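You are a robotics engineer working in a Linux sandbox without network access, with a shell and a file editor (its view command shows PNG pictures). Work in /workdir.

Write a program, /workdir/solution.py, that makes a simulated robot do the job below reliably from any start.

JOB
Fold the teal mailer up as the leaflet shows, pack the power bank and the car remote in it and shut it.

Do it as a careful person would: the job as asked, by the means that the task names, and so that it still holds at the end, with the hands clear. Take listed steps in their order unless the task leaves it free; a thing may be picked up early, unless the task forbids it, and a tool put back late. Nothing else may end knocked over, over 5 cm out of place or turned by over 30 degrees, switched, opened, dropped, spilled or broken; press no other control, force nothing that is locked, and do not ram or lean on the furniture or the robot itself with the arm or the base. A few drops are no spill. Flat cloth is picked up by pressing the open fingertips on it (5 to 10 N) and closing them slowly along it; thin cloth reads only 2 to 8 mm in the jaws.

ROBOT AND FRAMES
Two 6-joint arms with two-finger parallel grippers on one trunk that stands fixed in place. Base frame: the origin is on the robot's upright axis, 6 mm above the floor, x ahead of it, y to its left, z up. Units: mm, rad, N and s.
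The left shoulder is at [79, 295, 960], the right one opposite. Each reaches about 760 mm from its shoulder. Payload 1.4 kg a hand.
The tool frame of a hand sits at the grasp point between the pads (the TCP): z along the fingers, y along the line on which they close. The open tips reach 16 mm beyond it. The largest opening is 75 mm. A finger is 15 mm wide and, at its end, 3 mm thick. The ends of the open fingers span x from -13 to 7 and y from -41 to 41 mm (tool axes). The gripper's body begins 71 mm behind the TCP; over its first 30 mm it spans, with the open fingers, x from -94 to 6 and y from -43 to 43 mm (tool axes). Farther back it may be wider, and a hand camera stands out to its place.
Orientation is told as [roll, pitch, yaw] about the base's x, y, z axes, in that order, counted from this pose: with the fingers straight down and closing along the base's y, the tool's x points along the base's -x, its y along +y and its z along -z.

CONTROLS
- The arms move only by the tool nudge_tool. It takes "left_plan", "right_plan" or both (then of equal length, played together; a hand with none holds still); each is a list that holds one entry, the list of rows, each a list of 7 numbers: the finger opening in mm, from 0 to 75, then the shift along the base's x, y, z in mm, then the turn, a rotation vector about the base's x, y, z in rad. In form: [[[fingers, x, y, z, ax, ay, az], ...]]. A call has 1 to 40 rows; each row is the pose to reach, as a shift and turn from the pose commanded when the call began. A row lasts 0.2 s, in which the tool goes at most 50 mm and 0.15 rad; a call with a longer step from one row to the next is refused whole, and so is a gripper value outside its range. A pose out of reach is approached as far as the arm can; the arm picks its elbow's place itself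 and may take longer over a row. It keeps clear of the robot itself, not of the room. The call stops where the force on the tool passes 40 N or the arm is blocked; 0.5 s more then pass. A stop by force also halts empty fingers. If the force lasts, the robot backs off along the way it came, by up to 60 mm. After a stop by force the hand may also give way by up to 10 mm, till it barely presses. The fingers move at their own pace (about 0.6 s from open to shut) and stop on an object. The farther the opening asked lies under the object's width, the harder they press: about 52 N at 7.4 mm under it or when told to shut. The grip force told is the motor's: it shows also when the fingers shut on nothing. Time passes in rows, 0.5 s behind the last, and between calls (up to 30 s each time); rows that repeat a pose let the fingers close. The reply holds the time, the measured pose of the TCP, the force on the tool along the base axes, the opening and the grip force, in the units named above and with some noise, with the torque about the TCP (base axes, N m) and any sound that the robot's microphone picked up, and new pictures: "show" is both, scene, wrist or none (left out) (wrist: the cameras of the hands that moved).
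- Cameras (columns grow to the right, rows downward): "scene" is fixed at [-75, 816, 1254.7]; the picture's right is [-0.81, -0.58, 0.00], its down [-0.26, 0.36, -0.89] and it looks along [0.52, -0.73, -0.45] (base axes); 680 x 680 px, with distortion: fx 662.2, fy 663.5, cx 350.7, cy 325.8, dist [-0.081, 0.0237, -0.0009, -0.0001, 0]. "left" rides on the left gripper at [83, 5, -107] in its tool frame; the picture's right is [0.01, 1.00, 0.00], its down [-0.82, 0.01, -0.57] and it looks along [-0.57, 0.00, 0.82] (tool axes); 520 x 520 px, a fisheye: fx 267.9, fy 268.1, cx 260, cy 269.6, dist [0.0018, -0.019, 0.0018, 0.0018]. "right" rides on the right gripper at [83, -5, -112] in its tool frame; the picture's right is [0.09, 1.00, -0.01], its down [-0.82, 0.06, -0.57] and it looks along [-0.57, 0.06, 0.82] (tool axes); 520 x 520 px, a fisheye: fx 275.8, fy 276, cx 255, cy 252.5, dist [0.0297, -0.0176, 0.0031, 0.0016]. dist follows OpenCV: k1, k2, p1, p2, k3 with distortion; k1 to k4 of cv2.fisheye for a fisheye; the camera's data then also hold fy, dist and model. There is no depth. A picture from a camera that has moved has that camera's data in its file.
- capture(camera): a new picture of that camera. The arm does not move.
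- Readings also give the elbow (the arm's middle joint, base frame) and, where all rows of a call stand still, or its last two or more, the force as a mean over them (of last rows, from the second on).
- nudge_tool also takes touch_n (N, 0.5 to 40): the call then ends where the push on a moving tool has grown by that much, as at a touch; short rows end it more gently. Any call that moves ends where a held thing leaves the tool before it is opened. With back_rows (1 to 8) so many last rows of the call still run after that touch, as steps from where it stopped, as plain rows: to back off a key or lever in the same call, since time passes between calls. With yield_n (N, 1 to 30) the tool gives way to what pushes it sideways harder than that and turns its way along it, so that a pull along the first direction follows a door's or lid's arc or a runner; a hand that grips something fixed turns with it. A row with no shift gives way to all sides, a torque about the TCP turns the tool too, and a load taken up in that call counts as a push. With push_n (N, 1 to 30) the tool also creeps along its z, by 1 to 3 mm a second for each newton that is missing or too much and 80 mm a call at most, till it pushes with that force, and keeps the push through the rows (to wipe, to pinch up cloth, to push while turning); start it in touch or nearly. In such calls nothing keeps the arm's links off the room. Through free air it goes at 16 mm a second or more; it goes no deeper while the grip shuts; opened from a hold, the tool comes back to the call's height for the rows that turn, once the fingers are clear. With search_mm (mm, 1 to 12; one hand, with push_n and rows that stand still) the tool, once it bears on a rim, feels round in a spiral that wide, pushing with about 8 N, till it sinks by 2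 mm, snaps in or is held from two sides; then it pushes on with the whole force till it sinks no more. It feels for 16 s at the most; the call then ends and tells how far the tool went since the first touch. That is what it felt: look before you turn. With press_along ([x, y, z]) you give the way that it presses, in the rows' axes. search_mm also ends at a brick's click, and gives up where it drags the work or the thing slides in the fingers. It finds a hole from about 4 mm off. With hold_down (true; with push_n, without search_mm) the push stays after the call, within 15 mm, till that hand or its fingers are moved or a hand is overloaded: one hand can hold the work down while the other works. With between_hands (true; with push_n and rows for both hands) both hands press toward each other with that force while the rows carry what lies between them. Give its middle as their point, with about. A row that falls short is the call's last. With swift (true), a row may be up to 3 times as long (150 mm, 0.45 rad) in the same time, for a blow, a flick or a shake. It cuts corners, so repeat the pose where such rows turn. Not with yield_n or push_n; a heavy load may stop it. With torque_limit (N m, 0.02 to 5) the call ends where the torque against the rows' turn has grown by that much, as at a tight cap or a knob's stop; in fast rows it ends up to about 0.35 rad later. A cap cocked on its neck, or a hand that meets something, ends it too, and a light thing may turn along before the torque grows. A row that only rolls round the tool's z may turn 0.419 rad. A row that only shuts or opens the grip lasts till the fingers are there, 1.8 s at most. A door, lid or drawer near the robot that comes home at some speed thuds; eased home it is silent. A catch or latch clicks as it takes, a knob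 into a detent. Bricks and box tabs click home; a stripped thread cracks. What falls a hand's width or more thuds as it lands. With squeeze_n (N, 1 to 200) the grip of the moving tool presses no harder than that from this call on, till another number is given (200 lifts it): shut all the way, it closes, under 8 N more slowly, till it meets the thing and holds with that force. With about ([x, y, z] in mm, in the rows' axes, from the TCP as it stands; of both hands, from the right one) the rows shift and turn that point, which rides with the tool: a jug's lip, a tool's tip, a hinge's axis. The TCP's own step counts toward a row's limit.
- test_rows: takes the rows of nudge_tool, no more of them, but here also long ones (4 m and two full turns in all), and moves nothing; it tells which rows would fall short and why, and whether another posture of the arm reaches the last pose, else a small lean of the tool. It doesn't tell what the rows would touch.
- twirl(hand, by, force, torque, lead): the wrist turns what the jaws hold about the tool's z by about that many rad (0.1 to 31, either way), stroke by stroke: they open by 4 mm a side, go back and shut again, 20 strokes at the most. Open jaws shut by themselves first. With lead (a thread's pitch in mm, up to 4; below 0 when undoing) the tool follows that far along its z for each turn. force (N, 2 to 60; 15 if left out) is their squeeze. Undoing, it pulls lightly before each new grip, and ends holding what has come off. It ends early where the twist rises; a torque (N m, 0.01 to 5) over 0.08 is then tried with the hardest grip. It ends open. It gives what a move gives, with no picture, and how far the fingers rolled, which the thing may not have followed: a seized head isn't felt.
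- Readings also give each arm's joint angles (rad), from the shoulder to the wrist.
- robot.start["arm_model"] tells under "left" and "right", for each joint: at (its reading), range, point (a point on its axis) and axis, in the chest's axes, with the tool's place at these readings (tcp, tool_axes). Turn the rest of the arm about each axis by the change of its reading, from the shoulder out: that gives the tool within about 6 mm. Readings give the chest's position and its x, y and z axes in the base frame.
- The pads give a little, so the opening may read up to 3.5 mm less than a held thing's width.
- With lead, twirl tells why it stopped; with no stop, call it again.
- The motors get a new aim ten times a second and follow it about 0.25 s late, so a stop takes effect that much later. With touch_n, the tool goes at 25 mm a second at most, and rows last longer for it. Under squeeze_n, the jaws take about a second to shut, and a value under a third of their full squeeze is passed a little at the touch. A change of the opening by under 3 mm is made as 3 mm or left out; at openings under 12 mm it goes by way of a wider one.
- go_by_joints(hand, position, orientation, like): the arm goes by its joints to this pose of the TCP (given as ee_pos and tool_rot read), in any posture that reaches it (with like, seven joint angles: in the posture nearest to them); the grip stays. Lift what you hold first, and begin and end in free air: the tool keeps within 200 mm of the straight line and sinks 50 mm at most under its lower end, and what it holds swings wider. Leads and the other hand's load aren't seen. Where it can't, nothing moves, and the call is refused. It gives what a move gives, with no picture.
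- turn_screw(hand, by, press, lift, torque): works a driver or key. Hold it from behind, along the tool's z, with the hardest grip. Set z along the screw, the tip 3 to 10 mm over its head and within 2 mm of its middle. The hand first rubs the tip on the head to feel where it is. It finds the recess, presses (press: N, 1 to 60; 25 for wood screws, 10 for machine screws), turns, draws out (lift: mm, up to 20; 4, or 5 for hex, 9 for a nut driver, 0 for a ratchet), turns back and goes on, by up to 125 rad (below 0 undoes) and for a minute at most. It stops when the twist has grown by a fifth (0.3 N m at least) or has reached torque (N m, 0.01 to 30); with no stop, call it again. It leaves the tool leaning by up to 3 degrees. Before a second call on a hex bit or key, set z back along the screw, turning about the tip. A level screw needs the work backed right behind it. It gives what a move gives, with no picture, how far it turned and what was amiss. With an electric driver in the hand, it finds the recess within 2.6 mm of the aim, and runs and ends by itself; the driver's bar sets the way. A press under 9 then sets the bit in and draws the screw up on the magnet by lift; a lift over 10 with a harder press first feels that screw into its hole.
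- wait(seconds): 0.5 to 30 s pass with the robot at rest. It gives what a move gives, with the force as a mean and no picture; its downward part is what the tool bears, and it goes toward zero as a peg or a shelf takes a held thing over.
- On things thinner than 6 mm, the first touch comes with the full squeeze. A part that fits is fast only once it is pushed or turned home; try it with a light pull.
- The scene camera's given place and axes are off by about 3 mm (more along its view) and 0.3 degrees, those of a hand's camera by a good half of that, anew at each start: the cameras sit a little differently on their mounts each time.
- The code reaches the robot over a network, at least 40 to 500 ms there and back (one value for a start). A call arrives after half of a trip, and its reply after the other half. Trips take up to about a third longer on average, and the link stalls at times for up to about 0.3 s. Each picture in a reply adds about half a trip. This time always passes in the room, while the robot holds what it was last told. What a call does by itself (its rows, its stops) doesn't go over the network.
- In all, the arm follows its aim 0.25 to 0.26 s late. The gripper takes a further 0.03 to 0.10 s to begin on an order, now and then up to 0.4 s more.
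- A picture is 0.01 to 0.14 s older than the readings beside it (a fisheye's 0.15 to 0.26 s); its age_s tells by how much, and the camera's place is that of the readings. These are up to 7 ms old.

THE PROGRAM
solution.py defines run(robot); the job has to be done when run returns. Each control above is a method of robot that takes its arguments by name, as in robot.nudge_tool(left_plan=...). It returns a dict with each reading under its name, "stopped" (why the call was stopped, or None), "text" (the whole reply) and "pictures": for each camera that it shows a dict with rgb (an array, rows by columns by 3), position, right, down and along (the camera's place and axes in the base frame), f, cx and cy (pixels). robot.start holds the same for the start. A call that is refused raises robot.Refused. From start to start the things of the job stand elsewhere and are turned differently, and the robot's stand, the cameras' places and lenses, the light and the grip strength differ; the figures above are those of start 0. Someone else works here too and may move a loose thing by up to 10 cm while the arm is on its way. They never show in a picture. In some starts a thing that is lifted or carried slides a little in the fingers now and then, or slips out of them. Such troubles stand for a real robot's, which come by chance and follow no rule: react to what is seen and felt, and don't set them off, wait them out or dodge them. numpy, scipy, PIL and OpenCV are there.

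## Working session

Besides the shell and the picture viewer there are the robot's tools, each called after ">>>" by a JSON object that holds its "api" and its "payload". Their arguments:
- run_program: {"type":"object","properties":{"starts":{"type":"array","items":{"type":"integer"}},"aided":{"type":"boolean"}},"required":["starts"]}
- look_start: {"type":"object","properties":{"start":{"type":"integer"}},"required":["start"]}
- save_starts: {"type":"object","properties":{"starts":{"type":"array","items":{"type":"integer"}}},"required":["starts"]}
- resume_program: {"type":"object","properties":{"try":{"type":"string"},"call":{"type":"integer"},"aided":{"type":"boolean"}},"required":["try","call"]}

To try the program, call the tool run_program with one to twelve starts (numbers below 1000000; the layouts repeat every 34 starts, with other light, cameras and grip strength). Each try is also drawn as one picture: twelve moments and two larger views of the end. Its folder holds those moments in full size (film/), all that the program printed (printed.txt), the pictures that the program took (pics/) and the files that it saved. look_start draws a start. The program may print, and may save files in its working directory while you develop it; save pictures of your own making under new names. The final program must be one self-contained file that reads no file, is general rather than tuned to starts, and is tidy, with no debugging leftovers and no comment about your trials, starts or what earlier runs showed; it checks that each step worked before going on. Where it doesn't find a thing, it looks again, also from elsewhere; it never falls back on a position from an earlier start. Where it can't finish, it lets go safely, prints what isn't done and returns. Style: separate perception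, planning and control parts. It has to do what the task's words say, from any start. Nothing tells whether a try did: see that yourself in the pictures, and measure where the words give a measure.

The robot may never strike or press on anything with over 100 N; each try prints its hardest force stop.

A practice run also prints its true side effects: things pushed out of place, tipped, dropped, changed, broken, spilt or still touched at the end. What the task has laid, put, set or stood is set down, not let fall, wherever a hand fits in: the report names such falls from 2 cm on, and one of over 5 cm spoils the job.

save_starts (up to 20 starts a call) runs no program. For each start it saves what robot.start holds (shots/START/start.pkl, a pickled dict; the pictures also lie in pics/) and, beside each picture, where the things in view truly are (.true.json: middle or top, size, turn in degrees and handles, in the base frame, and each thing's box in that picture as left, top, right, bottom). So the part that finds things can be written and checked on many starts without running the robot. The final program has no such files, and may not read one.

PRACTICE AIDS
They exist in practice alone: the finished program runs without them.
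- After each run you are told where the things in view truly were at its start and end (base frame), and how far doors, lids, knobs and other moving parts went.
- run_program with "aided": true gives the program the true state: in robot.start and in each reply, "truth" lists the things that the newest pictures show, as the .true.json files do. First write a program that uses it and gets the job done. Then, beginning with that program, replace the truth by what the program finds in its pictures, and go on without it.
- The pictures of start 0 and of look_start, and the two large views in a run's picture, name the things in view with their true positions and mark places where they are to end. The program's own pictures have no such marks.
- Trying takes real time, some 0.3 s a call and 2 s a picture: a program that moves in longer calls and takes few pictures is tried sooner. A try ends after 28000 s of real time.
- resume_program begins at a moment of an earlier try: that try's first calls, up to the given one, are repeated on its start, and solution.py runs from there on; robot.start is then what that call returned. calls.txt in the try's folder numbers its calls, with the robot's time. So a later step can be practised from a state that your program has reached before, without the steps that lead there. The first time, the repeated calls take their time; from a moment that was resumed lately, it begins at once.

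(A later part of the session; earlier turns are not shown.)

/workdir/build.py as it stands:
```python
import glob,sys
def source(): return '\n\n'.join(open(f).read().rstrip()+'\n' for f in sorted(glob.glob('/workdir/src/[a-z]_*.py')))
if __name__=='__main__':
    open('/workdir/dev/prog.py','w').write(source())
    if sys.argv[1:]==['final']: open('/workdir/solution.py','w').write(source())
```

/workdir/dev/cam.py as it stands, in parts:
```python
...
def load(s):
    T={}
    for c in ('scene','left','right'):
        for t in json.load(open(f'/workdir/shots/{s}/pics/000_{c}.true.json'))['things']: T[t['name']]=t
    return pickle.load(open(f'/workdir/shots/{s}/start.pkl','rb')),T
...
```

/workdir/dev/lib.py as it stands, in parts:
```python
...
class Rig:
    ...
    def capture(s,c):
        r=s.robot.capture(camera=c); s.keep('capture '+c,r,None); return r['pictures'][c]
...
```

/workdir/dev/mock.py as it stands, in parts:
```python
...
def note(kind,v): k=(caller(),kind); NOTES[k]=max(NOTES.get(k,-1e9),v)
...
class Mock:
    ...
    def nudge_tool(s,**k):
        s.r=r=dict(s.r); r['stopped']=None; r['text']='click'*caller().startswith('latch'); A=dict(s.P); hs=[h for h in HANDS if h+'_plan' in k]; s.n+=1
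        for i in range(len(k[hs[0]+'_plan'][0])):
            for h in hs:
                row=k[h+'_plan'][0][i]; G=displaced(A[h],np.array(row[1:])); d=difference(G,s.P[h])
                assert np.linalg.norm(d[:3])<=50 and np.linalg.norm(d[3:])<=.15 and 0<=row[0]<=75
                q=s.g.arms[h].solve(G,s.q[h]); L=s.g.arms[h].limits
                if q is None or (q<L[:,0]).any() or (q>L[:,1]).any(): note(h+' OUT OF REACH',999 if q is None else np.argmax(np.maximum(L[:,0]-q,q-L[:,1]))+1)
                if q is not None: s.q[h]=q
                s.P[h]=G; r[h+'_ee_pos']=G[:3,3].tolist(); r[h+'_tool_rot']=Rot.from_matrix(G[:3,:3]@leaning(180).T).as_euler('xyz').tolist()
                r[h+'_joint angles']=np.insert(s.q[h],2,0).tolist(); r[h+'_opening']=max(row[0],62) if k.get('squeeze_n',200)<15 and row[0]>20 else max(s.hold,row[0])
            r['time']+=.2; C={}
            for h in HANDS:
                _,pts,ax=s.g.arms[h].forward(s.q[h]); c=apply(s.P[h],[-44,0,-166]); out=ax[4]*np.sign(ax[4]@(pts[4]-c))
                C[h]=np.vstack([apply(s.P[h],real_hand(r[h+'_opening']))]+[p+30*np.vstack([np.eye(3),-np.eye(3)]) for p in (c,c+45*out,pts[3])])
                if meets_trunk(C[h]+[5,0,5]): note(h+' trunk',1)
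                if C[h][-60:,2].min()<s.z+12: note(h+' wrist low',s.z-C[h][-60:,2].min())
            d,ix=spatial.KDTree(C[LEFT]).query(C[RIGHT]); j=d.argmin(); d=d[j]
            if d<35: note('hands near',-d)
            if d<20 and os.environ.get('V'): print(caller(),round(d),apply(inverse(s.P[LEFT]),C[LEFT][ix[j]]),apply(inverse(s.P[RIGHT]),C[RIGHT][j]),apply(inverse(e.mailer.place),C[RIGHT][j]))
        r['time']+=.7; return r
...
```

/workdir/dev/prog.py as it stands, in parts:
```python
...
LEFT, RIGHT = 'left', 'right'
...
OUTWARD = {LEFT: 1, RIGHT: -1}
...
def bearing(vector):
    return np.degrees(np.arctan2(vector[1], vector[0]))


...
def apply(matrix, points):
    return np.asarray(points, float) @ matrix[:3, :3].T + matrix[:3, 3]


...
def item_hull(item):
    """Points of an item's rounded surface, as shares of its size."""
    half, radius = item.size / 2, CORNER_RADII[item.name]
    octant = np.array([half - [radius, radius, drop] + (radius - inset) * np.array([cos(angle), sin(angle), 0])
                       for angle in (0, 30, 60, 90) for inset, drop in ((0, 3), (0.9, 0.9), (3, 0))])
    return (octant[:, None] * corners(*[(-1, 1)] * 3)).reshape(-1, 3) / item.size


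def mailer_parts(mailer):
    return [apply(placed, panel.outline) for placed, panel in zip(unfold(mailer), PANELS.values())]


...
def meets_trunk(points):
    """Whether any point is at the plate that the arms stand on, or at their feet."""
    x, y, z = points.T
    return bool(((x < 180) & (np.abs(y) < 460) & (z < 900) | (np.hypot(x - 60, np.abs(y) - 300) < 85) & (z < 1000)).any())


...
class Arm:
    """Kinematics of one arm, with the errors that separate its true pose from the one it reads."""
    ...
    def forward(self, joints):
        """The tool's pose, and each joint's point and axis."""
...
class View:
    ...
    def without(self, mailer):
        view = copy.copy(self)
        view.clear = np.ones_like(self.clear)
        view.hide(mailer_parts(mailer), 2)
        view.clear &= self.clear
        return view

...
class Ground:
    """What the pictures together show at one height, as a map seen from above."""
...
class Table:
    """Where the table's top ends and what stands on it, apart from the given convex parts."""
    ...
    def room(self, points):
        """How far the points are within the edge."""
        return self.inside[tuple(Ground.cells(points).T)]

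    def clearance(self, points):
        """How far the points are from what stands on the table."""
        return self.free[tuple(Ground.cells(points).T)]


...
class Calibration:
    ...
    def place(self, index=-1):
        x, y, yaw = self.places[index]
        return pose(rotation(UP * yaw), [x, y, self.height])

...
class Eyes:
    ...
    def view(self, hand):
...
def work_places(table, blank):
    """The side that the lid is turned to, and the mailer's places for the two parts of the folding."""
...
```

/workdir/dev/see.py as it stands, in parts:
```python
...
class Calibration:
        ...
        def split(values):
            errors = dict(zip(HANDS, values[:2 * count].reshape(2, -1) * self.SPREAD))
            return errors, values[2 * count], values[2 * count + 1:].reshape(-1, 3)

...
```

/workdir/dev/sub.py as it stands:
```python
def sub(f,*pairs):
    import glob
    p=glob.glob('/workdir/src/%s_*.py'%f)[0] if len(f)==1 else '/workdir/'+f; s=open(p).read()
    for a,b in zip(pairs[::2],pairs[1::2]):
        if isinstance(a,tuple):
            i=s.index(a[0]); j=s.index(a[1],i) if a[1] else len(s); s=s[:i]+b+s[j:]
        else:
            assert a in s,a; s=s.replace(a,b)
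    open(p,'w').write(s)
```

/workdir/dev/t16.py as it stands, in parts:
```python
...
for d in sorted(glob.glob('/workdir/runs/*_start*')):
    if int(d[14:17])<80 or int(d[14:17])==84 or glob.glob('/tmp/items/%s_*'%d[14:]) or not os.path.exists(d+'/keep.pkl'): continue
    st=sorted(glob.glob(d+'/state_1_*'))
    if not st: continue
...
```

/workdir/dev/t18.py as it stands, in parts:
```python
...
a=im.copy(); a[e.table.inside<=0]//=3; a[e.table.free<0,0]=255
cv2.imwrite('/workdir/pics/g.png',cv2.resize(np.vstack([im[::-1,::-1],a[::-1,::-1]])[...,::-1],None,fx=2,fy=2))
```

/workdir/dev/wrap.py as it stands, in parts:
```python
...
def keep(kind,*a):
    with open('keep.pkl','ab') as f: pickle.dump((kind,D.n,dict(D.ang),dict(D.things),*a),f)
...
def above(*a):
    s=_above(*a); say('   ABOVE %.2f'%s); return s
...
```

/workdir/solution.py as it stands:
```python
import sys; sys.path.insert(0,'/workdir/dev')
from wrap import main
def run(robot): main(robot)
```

```bash
cd /workdir && cp dev/prog.py dev/prog_old.py && python3 - <<'E'
import sys; sys.path.insert(0,'dev')
from sub import sub
sub('d','''    """What the pictures together show at one height, as a map seen from above."""
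''','''    """What the pictures together show at one height, as a map seen from above in colours common to both cameras."""
''','''        layers = np.sort(layers, axis=0)
        median = np.take_along_axis(layers, (np.isfinite(layers).sum(axis=0, keepdims=True) - 1) // 2, 0)[0]
        self.colour, self.roughness = median[..., :3], median[..., 3]
''','''        layers, sides = np.array(layers), np.array([OUTWARD[view.hand] for view in views])
        if len(set(sides)) > 1:
            cast = self.median((self.median(layers[sides > 0]) - self.median(layers[sides < 0])).reshape(-1, 4))
            layers -= np.outer(sides, np.nan_to_num(cast) * [0.5, 0.5, 0.5, 0])[:, None, None]
        median = self.median(layers)
        self.colour, self.roughness = median[..., :3], median[..., 3]

    @staticmethod
    def median(layers):
        """The median of the layers, each counted only where it has a value."""
        layers = np.sort(layers, axis=0)
        return np.take_along_axis(layers, (np.isfinite(layers).sum(axis=0, keepdims=True) - 1) // 2, 0)[0]
''')
E
python3 build.py; cat > dev/t20.py <<'E'
import sys; sys.path.insert(0,'/workdir/dev')
from wrap import *
import prog_old
from multiprocessing import Pool
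dirs={}
for d in sorted(glob.glob('/workdir/runs/[01][0-9]*_start*'))[::-1]:
    if int(d[14:17])>=60 and glob.glob(d+'/state_1_*') and os.path.exists(d+'/keep.pkl'): dirs.setdefault(d.split('start')[-1],d)
def one(d):
    try:
        job=pickle.load(open(glob.glob(d+'/state_1_*')[0],'rb'))[0]; e=job.eyes
        with open(d+'/keep.pkl','rb') as f:
            while 1:
                k=pickle.load(f)
                if k[0]=='survey': break
        views=[v.without(e.mailer) for v in k[4]]
    except Exception as x: return None
    parts=mailer_parts(e.mailer)+[apply(i.place,item_hull(i)*i.size) for i in e.items.values()]
    o=[]
    for G in (prog_old.Ground,Ground):
        g=G(views,e.surface); t=Table(g,parts); o.append((round((t.inside>0).sum()*16e-6,2),int(work_places(t,e.mailer.place)[1][0,3])))
    hue=np.diff(g.colour); m=(t.inside>30)&(t.free>40)&(g.roughness<.025); dev=np.linalg.norm(hue[m]-np.median(hue[m],axis=0),axis=1)
    im=np.nan_to_num(np.exp(g.colour)-8).clip(0,255).astype(np.uint8); im[t.inside<=0]//=2; im[(t.free<0),0]=255
    im=cv2.resize(im[::-1,::-1,::-1].copy(),(230,130),interpolation=cv2.INTER_AREA); cv2.putText(im,d.split('start')[-1],(80,122),0,.4,(255,255,255))
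    return d[14:],o,round(float(np.percentile(dev,95)),2),im
with Pool(6) as p: R=[r for r in p.map(one,list(dirs.values())) if r]
print(len(R),sorted(r[2] for r in R))
for r in R:
    if abs(r[1][0][0]-r[1][1][0])>.03 or abs(r[1][0][1]-r[1][1][1])>5: print(r[:3])
ims=[r[3] for r in R]; ims+=[ims[0]*0]*(-len(ims)%7)
cv2.imwrite('/workdir/pics/g.png',np.vstack([np.hstack(ims[i:i+7]) for i in range(0,len(ims),7)]))
E
python3 dev/t20.py
```

```text
46 [0.03, 0.03, 0.03, 0.03, 0.04, 0.04, 0.04, 0.04, 0.04, 0.04, 0.04, 0.04, 0.04, 0.04, 0.04, 0.04, 0.04, 0.04, 0.04, 0.05, 0.05, 0.05, 0.05, 0.05, 0.05, 0.05, 0.05, 0.05, 0.05, 0.05, 0.05, 0.05, 0.06, 0.06, 0.06, 0.06, 0.07, 0.07, 0.07, 0.07, 0.07, 0.07, 0.07, 0.08, 0.08, 0.09]
('098_start979490', [(np.float64(0.31), 405), (np.float64(0.79), 405)], 0.07)
('085_start6', [(np.float64(0.65), 490), (np.float64(0.74), 490)], 0.05)
```

View /workdir/pics/g.png

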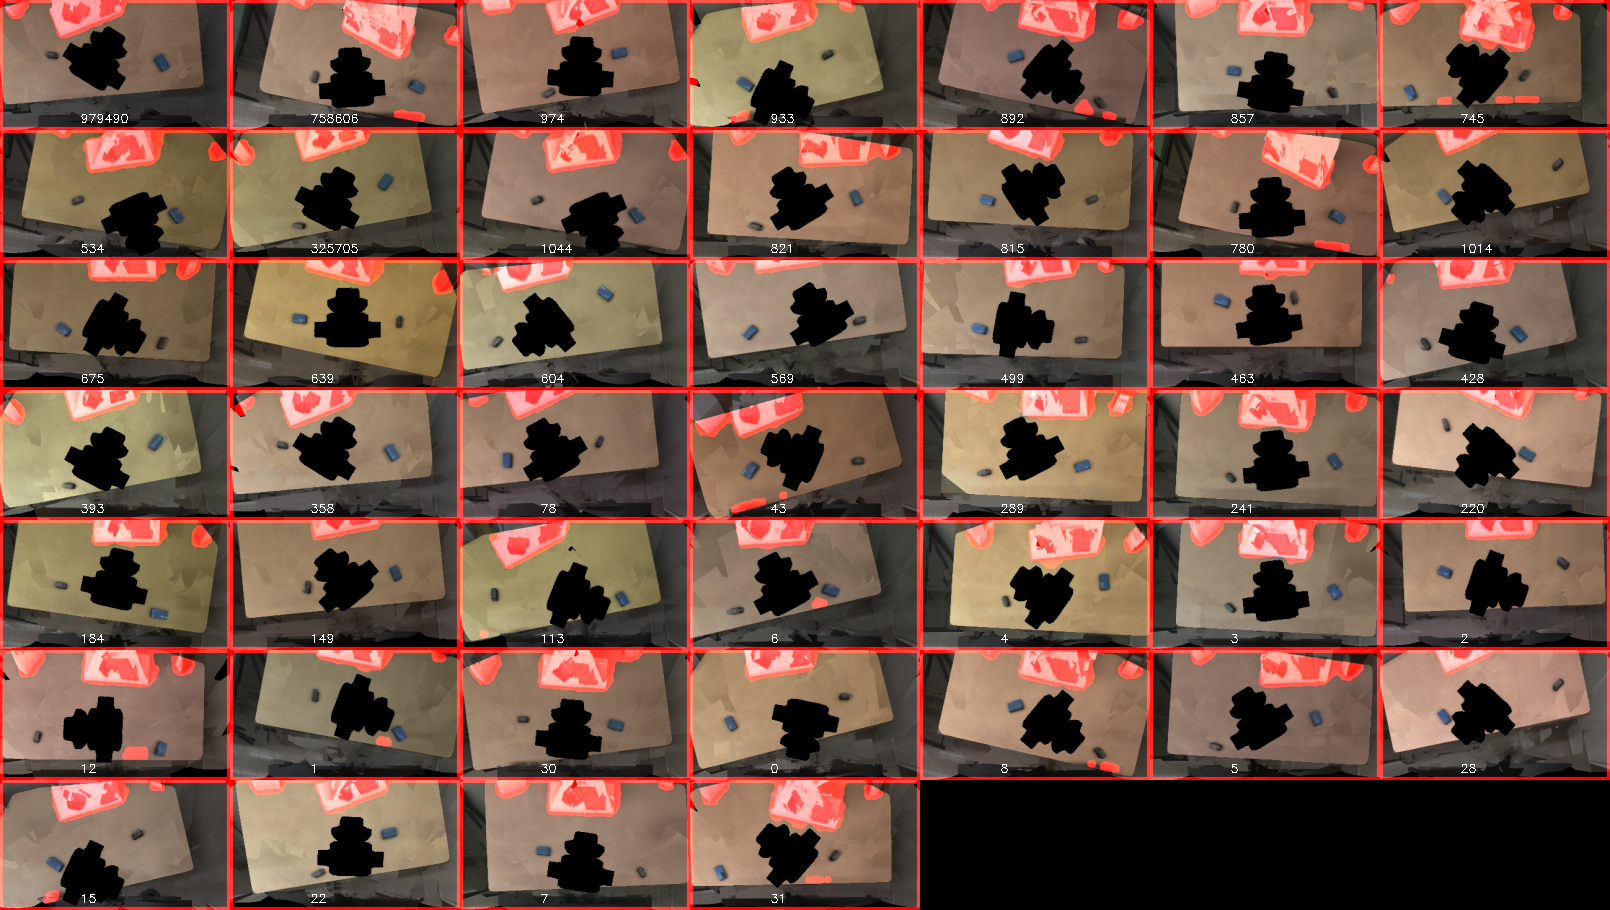

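```bash
cd /workdir && python3 - <<'E'
import sys; sys.path.insert(0,'dev')
from sub import sub
sub('e','''            among_others = self.table.clearance(item.place[:3, 3]) < 0
            if fit > (0.75 if among_others else least) and self.table.room(item.place[:3, 3]) > 0:
''','''            off_table, among_others = self.table.room(item.place[:3, 3]) <= 0, self.table.clearance(item.place[:3, 3]) < 0
            if fit > (0.88 if off_table else 0.75 if among_others else least):
''')
import re,difflib
def pat(d):
    L=[l.split() for l in open(d+'/calls.txt')]; return ''.join(l[3][0] for l in L),[float(l[1]) for l in L]
a,ta=pat('runs/097_start758606'); b,tb=pat('runs/098_start758606')
names={}
for l in open('runs/098_start758606/log.txt'):
    m=re.match(r'(\d+) (\S+)',l)
    if m: names[int(m[1])]=m[2]
for op in difflib.SequenceMatcher(None,a,b,autojunk=False).get_opcodes():
    if op[0]!='equal': print(op,a[op[1]:op[2]],b[op[3]:op[4]],ta[op[1]-1],[names.get(i) for i in range(op[3]-1,op[3]+3)])
E
ls runs/097_start758606/film
```

```text
('insert', 73, 73, 73, 79)  cncncn 119.6 [None, 'look_again_for+2', None, 'reach_for+16']
('delete', 80, 86, 86, 86) nnnccn  129.9 ['set_aside+7', None, 'handle+19', 'clear_space+8']
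('delete', 220, 235, 220, 220) nnnccnnnnnnnnnn  433.3 ['roll_side+20', None, 'let_go+1', 'let_go+2']
00_0s.png
01_35s.png
02_59s.png
03_99s.png
04_127s.png
05_188s.png
06_248s.png
07_349s.png
08_433s.png
09_602s.png
10_708s.png
11_787s.png
```

View /workdir/runs/097_start758606/film.png

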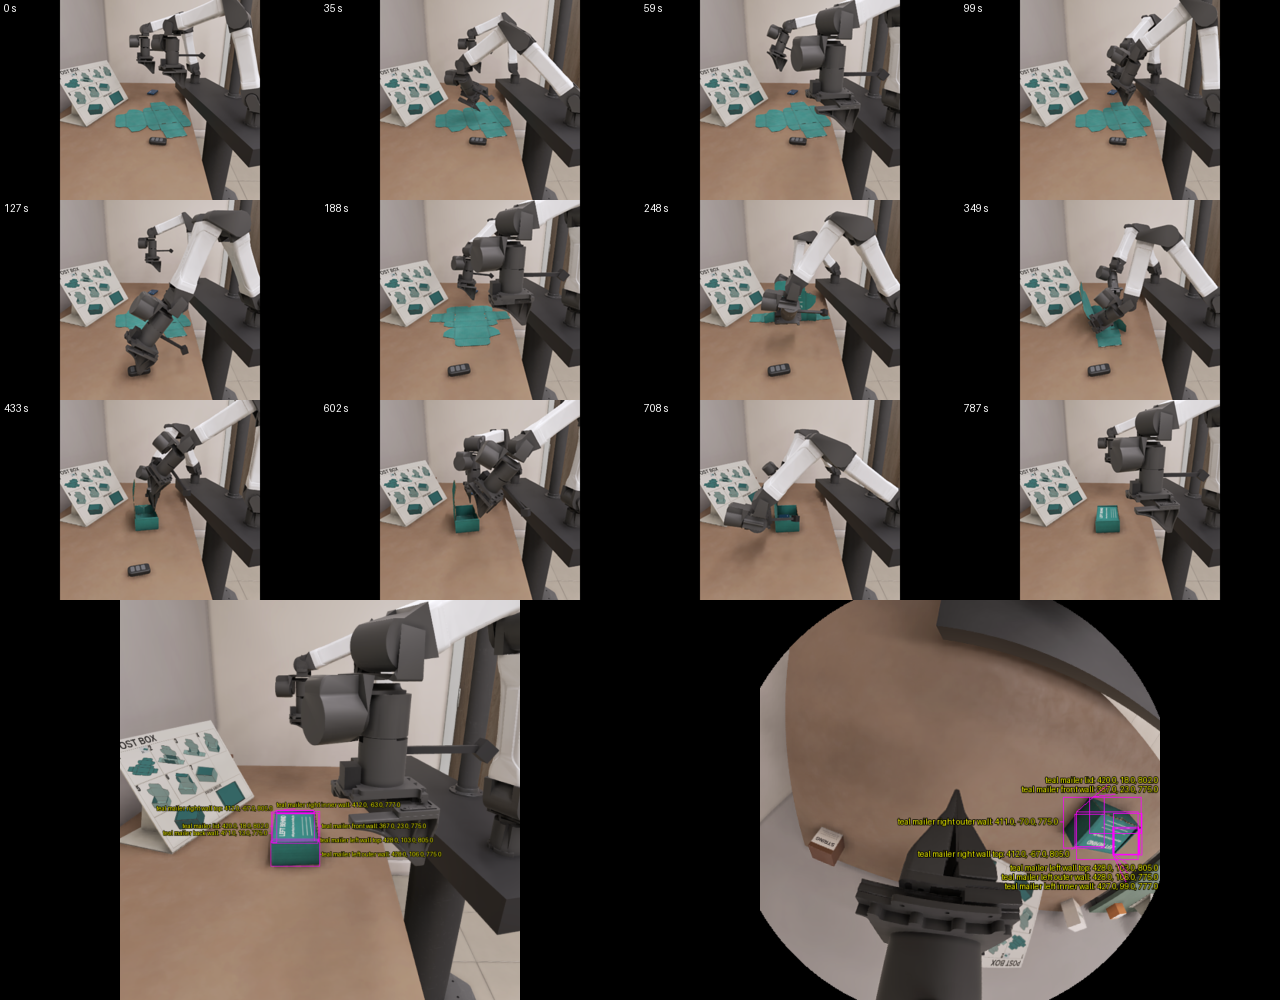

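```bash
cd /workdir && sed -n 212,250p runs/097_start758606/calls.txt | awk '{printf "%s:%s:%s ",$1,$2,substr($4,1,1)}'; echo; awk '$1>=214 && $1<=234 && $1+0==$1' runs/098_start758606/log.txt | cut -c1-170; grep -h -B1 -A1 "blocked" runs/08[5-9]*/log.txt runs/09*/log.txt | cut -c1-200 | head -30
```

```text
212:420.7:n 213:422.6:n 214:424.0:n 215:426.4:n 216:427.8:n 217:429.4:n 218:430.6:n 219:433.2:n 220:433.3:c 221:434.7:n 222:436.1:n 223:438.7:n 224:438.8:c 225:438.9:c 226:440.9:n 227:443.3:n 228:444.9:n 229:446.5:n 230:447.3:n 231:451.3:n 232:452.9:n 233:454.5:n 234:458.3:n 235:459.7:n 236:461.3:n 237:464.7:n 238:467.7:n 239:467.8:c 240:467.9:c 241:470.0:n 242:472.9:n 243:474.5:n 244:476.3:n 245:477.3:n 246:481.8:n 247:489.0:n 248:490.6:n 249:494.1:n 250:494.2:c 
214 latch+7 l e[-5 -5 -3] F[6 0 1] o13/3 |433 -2 y-90|lt=79 li=101 tab 81.9 0.3
215 latch+8 l e[-5 -6 -3] F[4 0 2] o13/2 |433 -2 y-90| tab 81.9 0.2
216 latch+9 l e[-5 -5 -4] F[2 2 0] o9/55 |434 -2 y-90| tab 81.9 0.2
217 roll_side+18 l e[-1  0 -1] F[0 0 0] o20/0 |434 -3 y-90|li=98
218 roll_side+19 l e[ 0  1 -1] F[ 1  1 -1] o24/0 |434 -3 y-90|
219 roll_side+20 l e[ 1  0 -2] F[0 0 0] o24/0 |434 -4 y-90|
221 let_go+1 r e[ 2 -1 -1] F[0 0 0] o30/0 |434 -4 y-90|
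222 let_go+2 r e[ 1 -1 -2] F[-1 -1 -2] o30/0 |434 -4 y-90|
223 examine_box+1 r e[ 0  0 -1] F[-1  1  0] o30/0 l e[ 1  0 -1] F[0 0 0] o24/0 |434 -4 y-90|
226 holding+3 r e[ 1  1 -1] F[-1  0  0] o30/0 |434 -4 y-90|
227 hold_front+3 l e[0 0 3] F[-1 -1  1] o40/0 |434 -4 y-90|
228 hold_front+4 l e[0 0 1] F[-1 -2  1] o40/0 |434 -4 y-90|
229 hold_front+5 l e[-1 -1  1] F[-1  0  0] o2/55 |435 -4 y-91 t1|
230 holding+5 l e[-2 -1 -1] F[-1 -3  4] o2/55 |435 -4 y-90|
231 fold_ears+7 r e[0 1 0] F[0 0 0] o0/42 |435 -4 y-90|
232 fold_ears+8 r e[1 1 1] F[ 1 -1  1] o0/42 |435 -4 y-90|rbe=166
233 fold_ears+9 r e[ 1  0 -3] F[ 0  0 -1] o0/42 |435 -4 y-90|rbe=97
234 fold_ears+10 r e[ 0 -1 -1] F[-1  1  0] o0/42 |435 -4 y-90|
```

```bash
cd /workdir && python3 - <<'E'
import cv2,glob,numpy as np
ims=[]
for d in sorted(glob.glob('runs/097_start*')+glob.glob('runs/094_start*')):
    f=sorted(glob.glob(d+'/film/*.png')); a,b=[cv2.imread(x,0)[:,120:520] for x in (f[0],f[-1])]
    im=cv2.resize(np.dstack([a,a,b]),(266,266),interpolation=cv2.INTER_AREA); cv2.putText(im,d.split('start')[1],(4,260),0,.5,(255,255,255)); ims.append(im)
cv2.imwrite('pics/g.png',np.vstack([np.hstack(ims[i:i+6]) for i in range(0,24,6)]))
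E
```

```text
(no output)
```

View /workdir/pics/g.png

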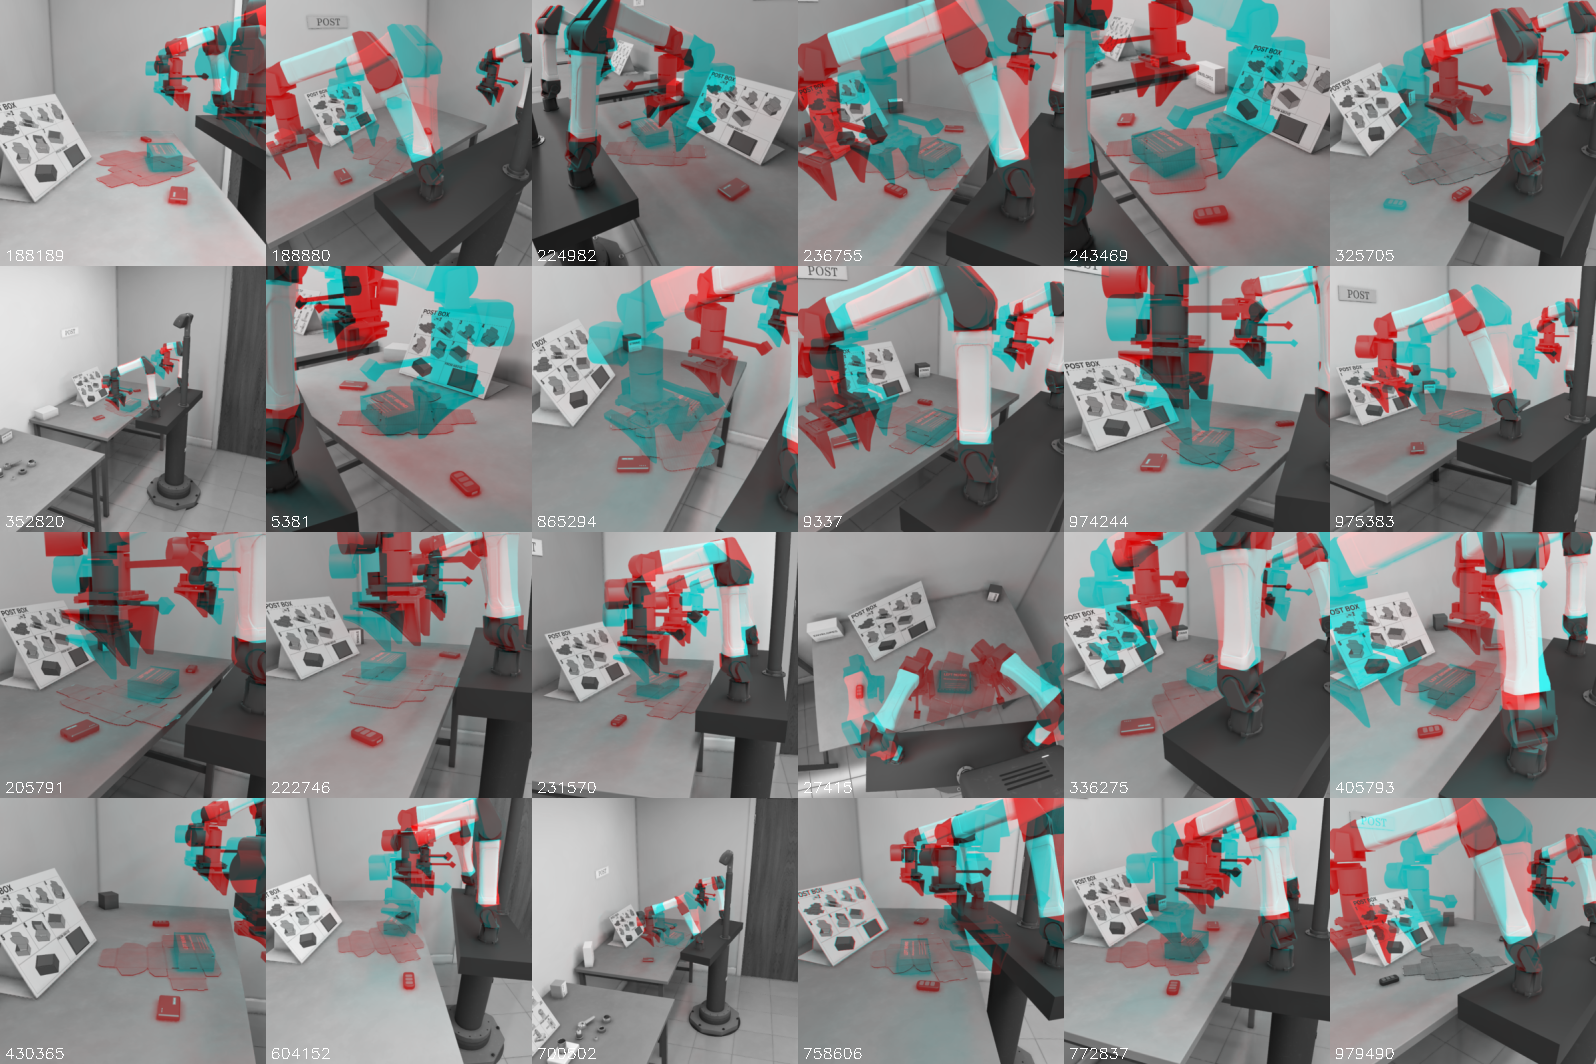

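```bash
cd /workdir && cat > solution.py <<'E'
def run(robot):
    print(robot.start['text'])
    for c in ('scene','left','right'): robot.capture(camera=c)
E
```

```text
(no output)
```

>>> {"api": "resume_program", "payload": {"try": "runs/097_start758606", "call": 231}}

```text
start 758606: the program ran to its end; ended at 452 s after 3 calls; force stops 0; side effects: post box front is still touched; picture: runs/099_start758606/film.png
truly, at the start (base frame, mm): teal mailer middle [319.0, -45.0, 746.0], turned -87.0 degrees; power bank middle [333.0, -458.0, 753.0], turned 61.0 degrees; teal mailer inside top [323.0, -44.0, 748.0], turned -87.0 degrees; car remote middle [396.0, 190.0, 753.0], turned -18.0 degrees; teal mailer left front ear middle [233.0, 59.0, 746.0], turned to -0.0 degrees (shut 90.0, open 0.0); teal mailer left outer wall middle [312.0, 73.0, 746.0], turned to -0.0 degrees (shut 90.0, open 0.0); teal mailer left wall top middle [311.0, 105.0, 746.0], turned to 0.0 degrees (shut 90.0, open 0.0); teal mailer right inner wall middle [329.0, -226.0, 746.0], turned to 0.0 degrees (shut 90.0, open 0.0); teal mailer left inner wall middle [309.0, 137.0, 746.0], turned to 0.0 degrees (shut 90.0, open 0.0); teal mailer right wall top middle [327.0, -194.0, 746.0], turned to 0.0 degrees (shut 90.0, open 0.0); teal mailer front wall middle [238.0, -49.0, 746.0], turned to 0.0 degrees (shut 90.0, open 0.0); teal mailer right outer wall middle [325.0, -162.0, 746.0], turned to -0.0 degrees (shut 90.0, open 0.0); teal mailer left back ear middle [393.0, 67.0, 746.0], turned to 0.0 degrees (shut 90.0, open 0.0); teal mailer right back ear middle [405.0, -148.0, 746.0], turned to 0.0 degrees (shut 90.0, open 0.0); teal mailer back wall middle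 [400.0, -40.0, 746.0], turned to -0.0 degrees (shut 90.0, open 0.0); teal mailer right front ear middle [245.0, -157.0, 746.0], turned to -0.0 degrees (shut 90.0, open 0.0)
truly, at the end (base frame, mm): teal mailer middle [431.0, -6.0, 747.0], turned -90.0 degrees; power bank middle [333.0, -458.0, 753.0], turned 61.0 degrees; teal mailer inside top [435.0, -6.0, 749.0], turned -90.0 degrees; car remote middle [481.0, 340.0, 753.0], turned 5.0 degrees; teal mailer left front ear middle [400.0, 79.0, 774.0], turned to 89.5 degrees (shut 90.0, open 0.0); teal mailer front wall middle [378.0, -6.0, 775.0], turned to 89.7 degrees (shut 90.0, open 0.0); teal mailer left inner wall middle [430.0, 75.0, 778.0], turned to 99.6 degrees (shut 90.0, open 0.0); teal mailer left wall top middle [430.0, 79.0, 806.0], turned to 79.6 degrees (shut 90.0, open 0.0); teal mailer left outer wall middle [430.0, 82.0, 776.0], turned to 89.6 degrees (shut 90.0, open 0.0); teal mailer left back ear middle [459.0, 79.0, 775.0], turned to 89.5 degrees (shut 90.0, open 0.0); teal mailer right lid wing middle [483.0, -104.0, 857.0], turned to -1.8 degrees (shut 90.0, open 0.0); teal mailer back wall middle [483.0, -6.0, 777.0], turned to 90.3 degrees (shut 90.0, open 0.0); teal mailer right inner wall middle [431.0, -188.0, 750.0], turned to 0.7 degrees (shut 90.0, open 0.0); teal mailer right wall top middle [431.0, -156.0, 748.0], turned to 1.0 degrees (shut 90.0, open 0.0); teal mailer right back ear middle [460.0, -92.0, 775.0], turned to 87.7 degrees (shut 90.0, open 0.0); teal mailer left lid wing middle [482.0, 92.0, 857.0], turned to 0.6 degrees (shut 90.0, open 0.0)
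truly, parts that move: teal mailer left front ear turns from 90 (shut) to 0 (open) degrees: -0 at the start, -66 to 159.9 on the way, 89.5 at the end; teal mailer left outer wall turns from 90 (shut) to 0 (open) degrees: -0 at the start, -0 to 90.5 on the way, 89.6 at the end; teal mailer left wall top turns from 90 (shut) to 0 (open) degrees: 0 at the start, 0 to 98.1 on the way, 79.6 at the end; teal mailer right inner wall turns from 90 (shut) to 0 (open) degrees: 0 at the start, 0 to 0.7 on the way, 0.7 at the end; teal mailer left inner wall turns from 90 (shut) to 0 (open) degrees: 0 at the start, 0 to 111.3 on the way, 99.6 at the end; teal mailer right wall top turns from 90 (shut) to 0 (open) degrees: 0 at the start, 0 to 1 on the way, 1 at the end; teal mailer front wall turns from 90 (shut) to 0 (open) degrees: 0 at the start, 0 to 158.6 on the way, 89.7 at the end; teal mailer right outer wall turns from 90 (shut) to 0 (open) degrees: -0 at the start, -0 to 4.1 on the way, 0.8 at the end
time: 451.3
left_ee_pos: [376.2, 40.7, 793.8]
left_tool_rot: [0.026, -0.797, -1.583]
left_force: [-0.5, 0.5, 0.9]
left_torque: [-0.04, 0.01, -0.02]
left_opening: 2.5
left_grip_force: 55.5
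left_joint angles: [0.499, 0.511, 0.0, 2.11, 0.047, 0.902, -0.906]
left_elbow: [191.0, 228.0, 1190.1]
right_ee_pos: [532.0, -191.6, 825.5]
right_tool_rot: [0.885, 0.037, -0.196]
right_force: [-1.7, -0.6, 0.2]
right_torque: [0.01, -0.02, -0.01]
right_opening: 0.0
right_grip_force: 42.3
right_joint angles: [-0.056, 1.047, 0.0, 1.126, 0.834, 0.693, 0.222]
right_elbow: [307.8, -314.1, 1092.0]
right joints allow a turn about the tool's z of: [1.745, -2.269]
the right forearm leant on something, up to 13 N
chest position: [-0.1, -0.1, 959.8]
chest axes: [[1.0, 0.0, 0.0], [0.0, 1.0, 0.0], [0.0, 0.0, 1.0]]
stops so far: 1
stopped in row 17 (right hand): the arm was blocked; the commanded pose is now the measured one
```

```bash
cd /workdir && grep -A1 "leant on" runs/0[6-9]*/log.txt | cut -c1-190 | tail -30; grep -h '^   >' runs/08[5-9]*/log.txt runs/09*/log.txt | sed -E 's/[0-9.]+/N/g' | sort | uniq -c | sort -rn | cut -c1-200 | head -20; ls runs/099_start758606/pics | tail -6; python3 - <<'E'
from PIL import Image; import glob
f=sorted(glob.glob('/workdir/runs/099_start758606/pics/*.png'))[-3:]
o=Image.new('RGB',(1560,520))
for i,n in enumerate(f): o.paste(Image.open(n).resize((520,520)),(520*i,0))
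o.save('/workdir/pics/g.png')
E
```

```text
runs/093_start780/log.txt:   > 229 the right forearm leant on something, up to 9 N
runs/093_start780/log.txt-229 fold_ears+7 r e[0 0 0] F[0 1 2] o0/42 |426 -5 y-90|
    283    > N stops so far: N, the hardest at N N
     69    > N heard: click, click
     41    > N stopped in row N (right hand): the held thing left the tool; the commanded pose is now the measured one
     40    > N stopped in row N (left hand): the held thing left the tool; the commanded pose is now the measured one
      3    > N right hand out of reach, approached as far as the arm can: row N (row N: the arm would meet the robot's body; short by N mm and N rad)
      1    > N the right forearm leant on something, up to N N
      1    > N stopped in row N (right hand): the force on the tool passed its limit at N N (the readings are from after the stop); the commanded pose is now the measured one
      1    > N stopped in row N (left hand): the force on the tool passed its limit at N N (the readings are from after the stop) (hand on the robot's body); the commanded pose is now 
      1    > N right hand out of reach, approached as far as the arm can: row N (row N: the arm can't take that pose from this posture; short by N mm and N rad)
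      1    > N left hand out of reach, approached as far as the arm can: row N (row N: the arm would meet the other arm; short by N mm and N rad)
273_scene.json
273_scene.png
274_left.json
274_left.png
275_right.json
275_right.png
```

View /workdir/pics/g.png

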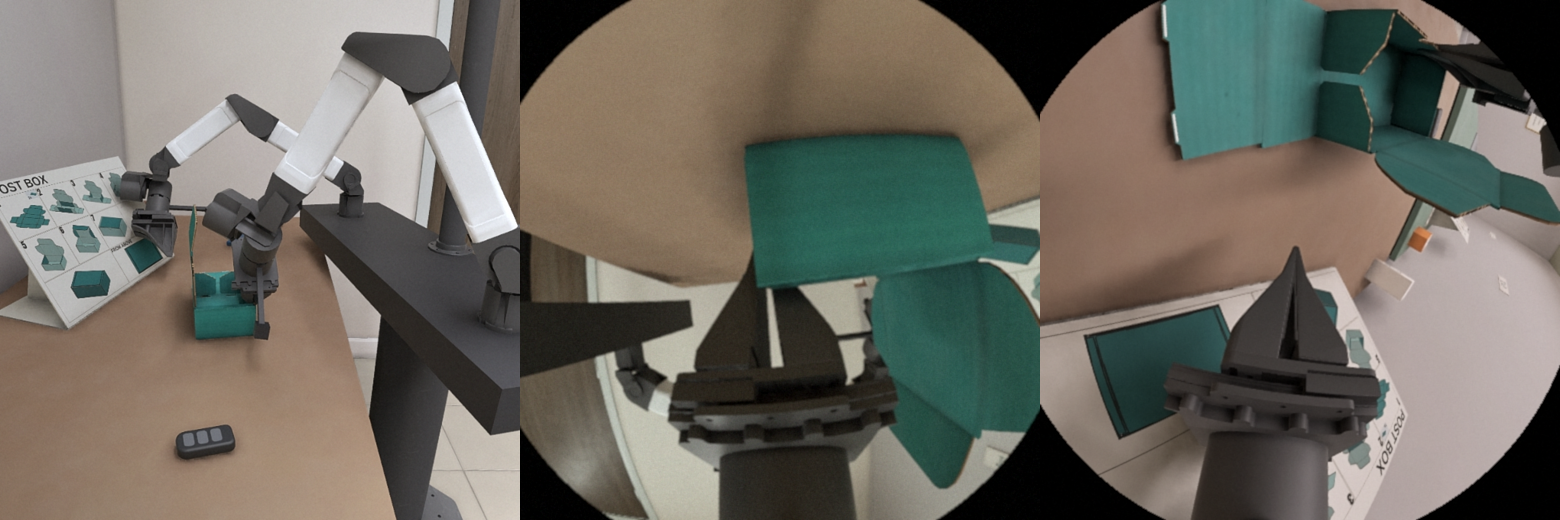

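```bash
cd /workdir && sed -n 60,120p dev/mock.py; cat dev/cam.py | head -50; python3 - <<'E'
from PIL import Image
Image.open('/workdir/runs/099_start758606/pics/273_scene.png').crop((0,180,300,460)).resize((900,840),Image.LANCZOS).save('/workdir/pics/g.png')
E
```

```text
    for k,(lo,li,hi) in worked.items(): a[k]=16 if li==10 else li
    s.mailer=Mailer(s.mailer.place,a); return True
Eyes.follow_mailer=follow; Eyes.view=lambda s,h:None; Eyes.sight_blank=lambda s,v:True; Eyes.sight_item=lambda s,*a,**k:True; Job.check_hold=lambda *a:None
def cov(v,m): cov.n+=5000; return cov.n
cov.n=0; prog.covered_area=cov; Job.check_card=lambda *a:None; prog.teal_above=lambda *a:0
class Tab:
    room=clearance=lambda s,p:np.full(p.shape[:-1],300.)
if __name__=='__main__':
    n,xc,side=map(int,sys.argv[1:4]); first,last=map(int,sys.argv[4:6] or (1,99))
    m=Mock(n); job=Job(m); e=job.eyes; t=m.T['teal mailer']; m.z=e.calibration.height=t['centre'][2]; e.table=Tab()
    e.mailer=Mailer(pose(rz(t['yaw']),t['centre']),FLAT); e.items={k:Item(k,pose(rz(m.T[k]['yaw']),m.T[k]['centre']),np.array(m.T[k]['size'])) for k in USUAL_SIZES}
    job.side,job.crosswise,job.facing=side,pose(rz(90-90*side),[xc,-55*side,m.z]),pose(rz(-90),[max(425,xc),0,m.z]); job.rest(*HANDS)
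    ds=prog.drag_stroke
    def drag(rig,table,blank,goal):
        sh,tu=slide_between(blank,goal); e.mailer=Mailer(slid(blank,sh*.7,np.clip(tu,-40,40)),FLAT); return ds(rig,table,blank,goal)
    prog.drag_stroke=drag
    for i,(name,step) in enumerate(job.steps()):
        if first<=i<=last:
            try: step()
            except Trouble as x: print('TROUBLE',name,x,[f.name+str(f.lineno) for f in traceback.extract_tb(x.__traceback__)][1:3])
    print('calls',m.n,'time %.0f'%m.r['time'],'; '.join('%s %s %.0f'%(*k,v) for k,v in NOTES.items()))
import numpy as np, cv2, json, pickle
def project(pic,P):
    P=np.asarray(P,float); d=P-np.asarray(pic['position'])
    x=d@np.asarray(pic['right']); y=d@np.asarray(pic['down']); z=d@np.asarray(pic['along'])
    k=pic['dist']
    if pic['model']=='fisheye':
        r=np.hypot(x,y); t=np.arctan2(r,z); t2=t*t
        s=t*(1+t2*(k[0]+t2*(k[1]+t2*(k[2]+t2*k[3]))))/np.maximum(r,1e-9)
        u=x*s; v=y*s
    else:
        z=np.maximum(z,1e-6);a=x/z;b=y/z;r2=a*a+b*b
        g=1+r2*(k[0]+r2*(k[1]+r2*k[4]))
        u=a*g+2*k[2]*a*b+k[3]*(r2+2*a*a); v=b*g+k[2]*(r2+2*b*b)+2*k[3]*a*b
    return np.stack([u*pic['f']+pic['cx'],v*pic['fy']+pic['cy']],-1)
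def load(s):
    T={}
    for c in ('scene','left','right'):
        for t in json.load(open(f'/workdir/shots/{s}/pics/000_{c}.true.json'))['things']: T[t['name']]=t
    return pickle.load(open(f'/workdir/shots/{s}/start.pkl','rb')),T
def rect(pic,c,yaw,z,xr=(-240,240),yr=(-140,290),res=0.4):
    X,Y=np.meshgrid(np.arange(xr[0],xr[1],res),np.arange(yr[1],yr[0],-res))
    ca,sa=np.cos(yaw),np.sin(yaw)
    P=np.stack([c[0]+ca*X-sa*Y,c[1]+sa*X+ca*Y,np.full_like(X,z)],-1)
    uv=project(pic,P).astype(np.float32)
    return cv2.remap(pic['rgb'],uv[...,0],uv[...,1],cv2.INTER_CUBIC)
def ray(pic,uv):
    K=np.array([[pic['f'],0,pic['cx']],[0,pic['fy'],pic['cy']],[0,0,1.]]); uv=np.array(uv,float).reshape(-1,1,2)
    n=(cv2.fisheye.undistortPoints if pic['model']=='fisheye' else cv2.undistortPoints)(uv,K,np.array(pic['dist'],float))[:,0]
    return np.c_[n,np.ones(len(n))]@np.array([pic['right'],pic['down'],pic['along']])
def atz(pic,uv,z):
    d=ray(pic,uv); return pic['position']+d*((z-pic['position'][2])/d[:,2:])
```

View /workdir/pics/g.png

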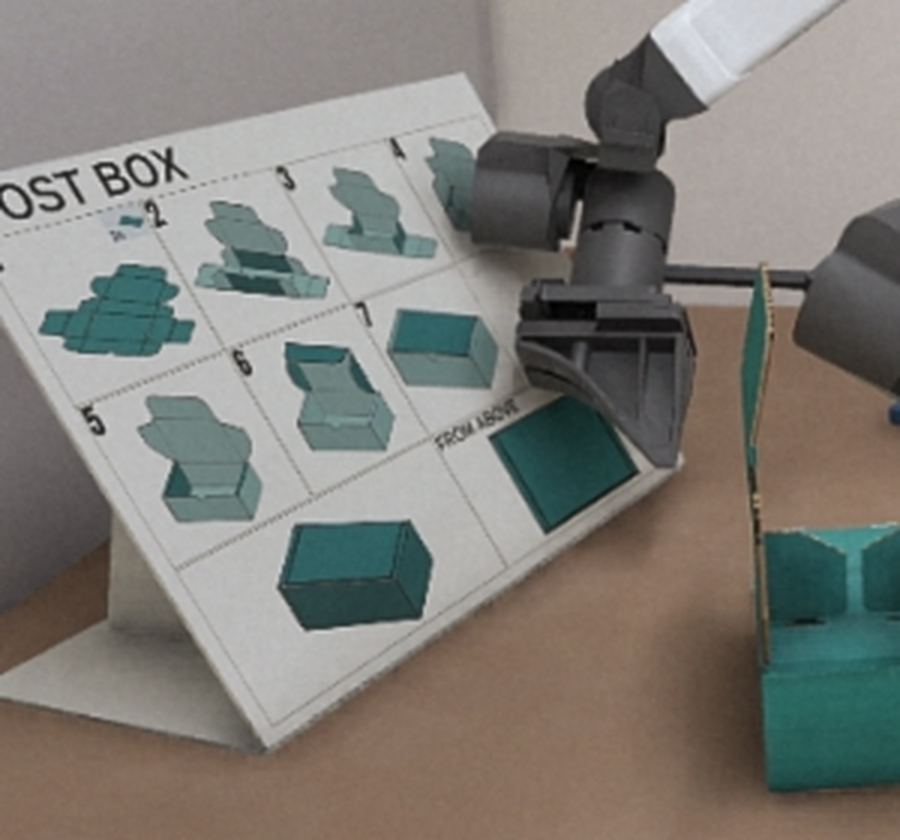

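```bash
cd /workdir && cat > dev/t21.py <<'E'
import sys; sys.path.insert(0,'/workdir/dev')
from wrap import *
import json
p=json.load(open('/workdir/runs/099_start758606/pics/273_scene.json')); p['position']=np.array(p['position'])
uv=lambda a,b:(a/3,180+b/3)
A,B=cam.atz(p,[uv(267,750),uv(684,460)],746); u=(A-B)/np.linalg.norm(A-B); d=cam.ray(p,[uv(462,73)])[0]
C=p['position']+d*((B-p['position'])@u)/(d@u); print(A,B,C,np.degrees(np.arccos((C-B)[2]/np.linalg.norm(C-B))))
n=np.cross(u,C-B); n/=-np.linalg.norm(n)*np.sign(n[0]); print(n.round(3).tolist())
st,_=cam.load(32); arm=Arm(st['arm_model']['right'],np.array([0,0,960]))
P,pts,ax=arm.forward(np.array([-0.056,1.047,1.126,0.834,0.693,0.222])); c=apply(P,[-44,0,-166]); out=ax[4]*np.sign(ax[4]@(pts[4]-c))
print(P[:3,3],c,out,pts[4],[(k,round((c+k*out-B)@n)) for k in (0,45,70,90)])
E
python3 dev/t21.py
```

```text
[723.9   0.9 746. ] [ 526.7 -386.5  746. ] [ 662.1 -455.4 1011.8] 29.750093929165114
[-0.774, 0.394, 0.496]
[ 531.9 -192.1  825.8] [ 553.7 -327.4  929.2] [ 1.  -0.1  0.1] [ 592.7 -329.9  934.7] [(0, 93), (45, 61), (70, 43), (90, 28)]
```

```bash
cd /workdir && python3 - <<'E'
import sys; sys.path.insert(0,'dev')
from sub import sub
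sub('dev/mock.py','''                if meets_trunk(C[h]+[5,0,5])''','''                if os.environ.get('LF'):
                    nn=np.array([-0.774,0.394*-OUTWARD[h],0.496]); B=np.array([526.7,386.5*OUTWARD[h],s.z])
                    dd=min(((C[h]-B)@nn).min(),(c+95*out-B)@nn-35*np.sqrt(1-(out@nn)**2))
                    if dd<60 and h==RIGHT: note(h[0]+' stand',-dd)
                if meets_trunk(C[h]+[5,0,5])''')
E
python3 build.py; for s in 1 -1; do LF=1 NF=1 python3 dev/mock.py 32 405 $s | tr ';' '\n' | grep stand | tr '\n' ';'; echo; done
```

```text
 fold_ears+7 r stand -10; fold_ears+8 r stand -23; raise_side+7 r stand -45; raise_side+8 r stand -52; right_back+5 r stand 8; right_back+7 r stand -57; right_back+8 r stand -2; fold_against+9 r stand -7; fold_against+11 r stand -60;
 fold_ears+7 r stand -10; fold_ears+8 r stand -23; raise_side+7 r stand -45; raise_side+8 r stand -52; right_back+5 r stand 8; right_back+7 r stand -57; right_back+8 r stand -2; fold_against+9 r stand -7; fold_against+11 r stand -60;
```

```bash
cd /workdir && cat > dev/t22.py <<'E'
import sys; sys.path.insert(0,'/workdir/dev')
from wrap import *
from multiprocessing import Pool
def one(d):
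    try:
        job=pickle.load(open(glob.glob(d+'/state_1_*')[0],'rb'))[0]; e=job.eyes
        with open(d+'/keep.pkl','rb') as f:
            while 1:
                k=pickle.load(f)
                if k[0]=='survey': break
        views=[v.without(e.mailer) for v in k[4]]
    except Exception as x: return None
    parts=mailer_parts(e.mailer)+[apply(i.place,item_hull(i)*i.size) for i in e.items.values()]
    return int(d.split('start')[-1]),Table(Ground(views,e.surface),parts),e.mailer.place
if not os.path.exists('/workdir/dev/tables.pkl'):
    dirs={}
    for d in sorted(glob.glob('/workdir/runs/[01][0-9]*_start*'))[::-1]:
        if int(d[14:17])>=60 and glob.glob(d+'/state_1_*') and os.path.exists(d+'/keep.pkl'): dirs.setdefault(d.split('start')[-1],d)
    with Pool(6) as p: pickle.dump([r for r in p.map(one,list(dirs.values())) if r],open('/workdir/dev/tables.pkl','wb'))
R=pickle.load(open('/workdir/dev/tables.pkl','rb')); O=[]
for s,t,b in R:
    side,c,f=work_places(t,b); O.append((t.clearance(apply(f,[[-300,135,0],[300,135,0]])).round().tolist(),s%34,s,side,int(c[0,3]),f[:2,3].tolist(),round(bearing(f[:,0]))))
for o in sorted(O,key=lambda o:min(o[0]))[:14]: print(o)
print(len({o[1] for o in O}))
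E
python3 dev/t22.py
```

```text
([276.0, -24.0], 32, 758606, 1, 405, [425.0, 0.0], -90)
([284.0, -24.0], 32, 780, 1, 405, [425.0, 0.0], -90)
([41.0, 300.0], 9, 43, 1, 440, [440.0, 0.0], -90)
([65.0, 256.0], 15, 933, -1, 405, [425.0, 0.0], -90)
([67.0, 264.0], 15, 15, -1, 405, [425.0, 0.0], -90)
([254.0, 69.0], 8, 892, -1, 405, [425.0, 0.0], -90)
([257.0, 72.0], 8, 8, -1, 405, [425.0, 0.0], -90)
([75.0, 316.0], 11, 113, -1, 405, [425.0, 0.0], -90)
([174.0, 80.0], 3, 241, 1, 405, [425.0, 0.0], -90)
([117.0, 80.0], 31, 31, 1, 430, [430.0, 0.0], -90)
([117.0, 82.0], 31, 745, 1, 430, [430.0, 0.0], -90)
([174.0, 82.0], 3, 3, 1, 405, [425.0, 0.0], -90)
([149.0, 89.0], 4, 4, 1, 365, [425.0, 0.0], -90)
([91.0, 316.0], 18, 979490, -1, 405, [425.0, 0.0], -90)
34
```

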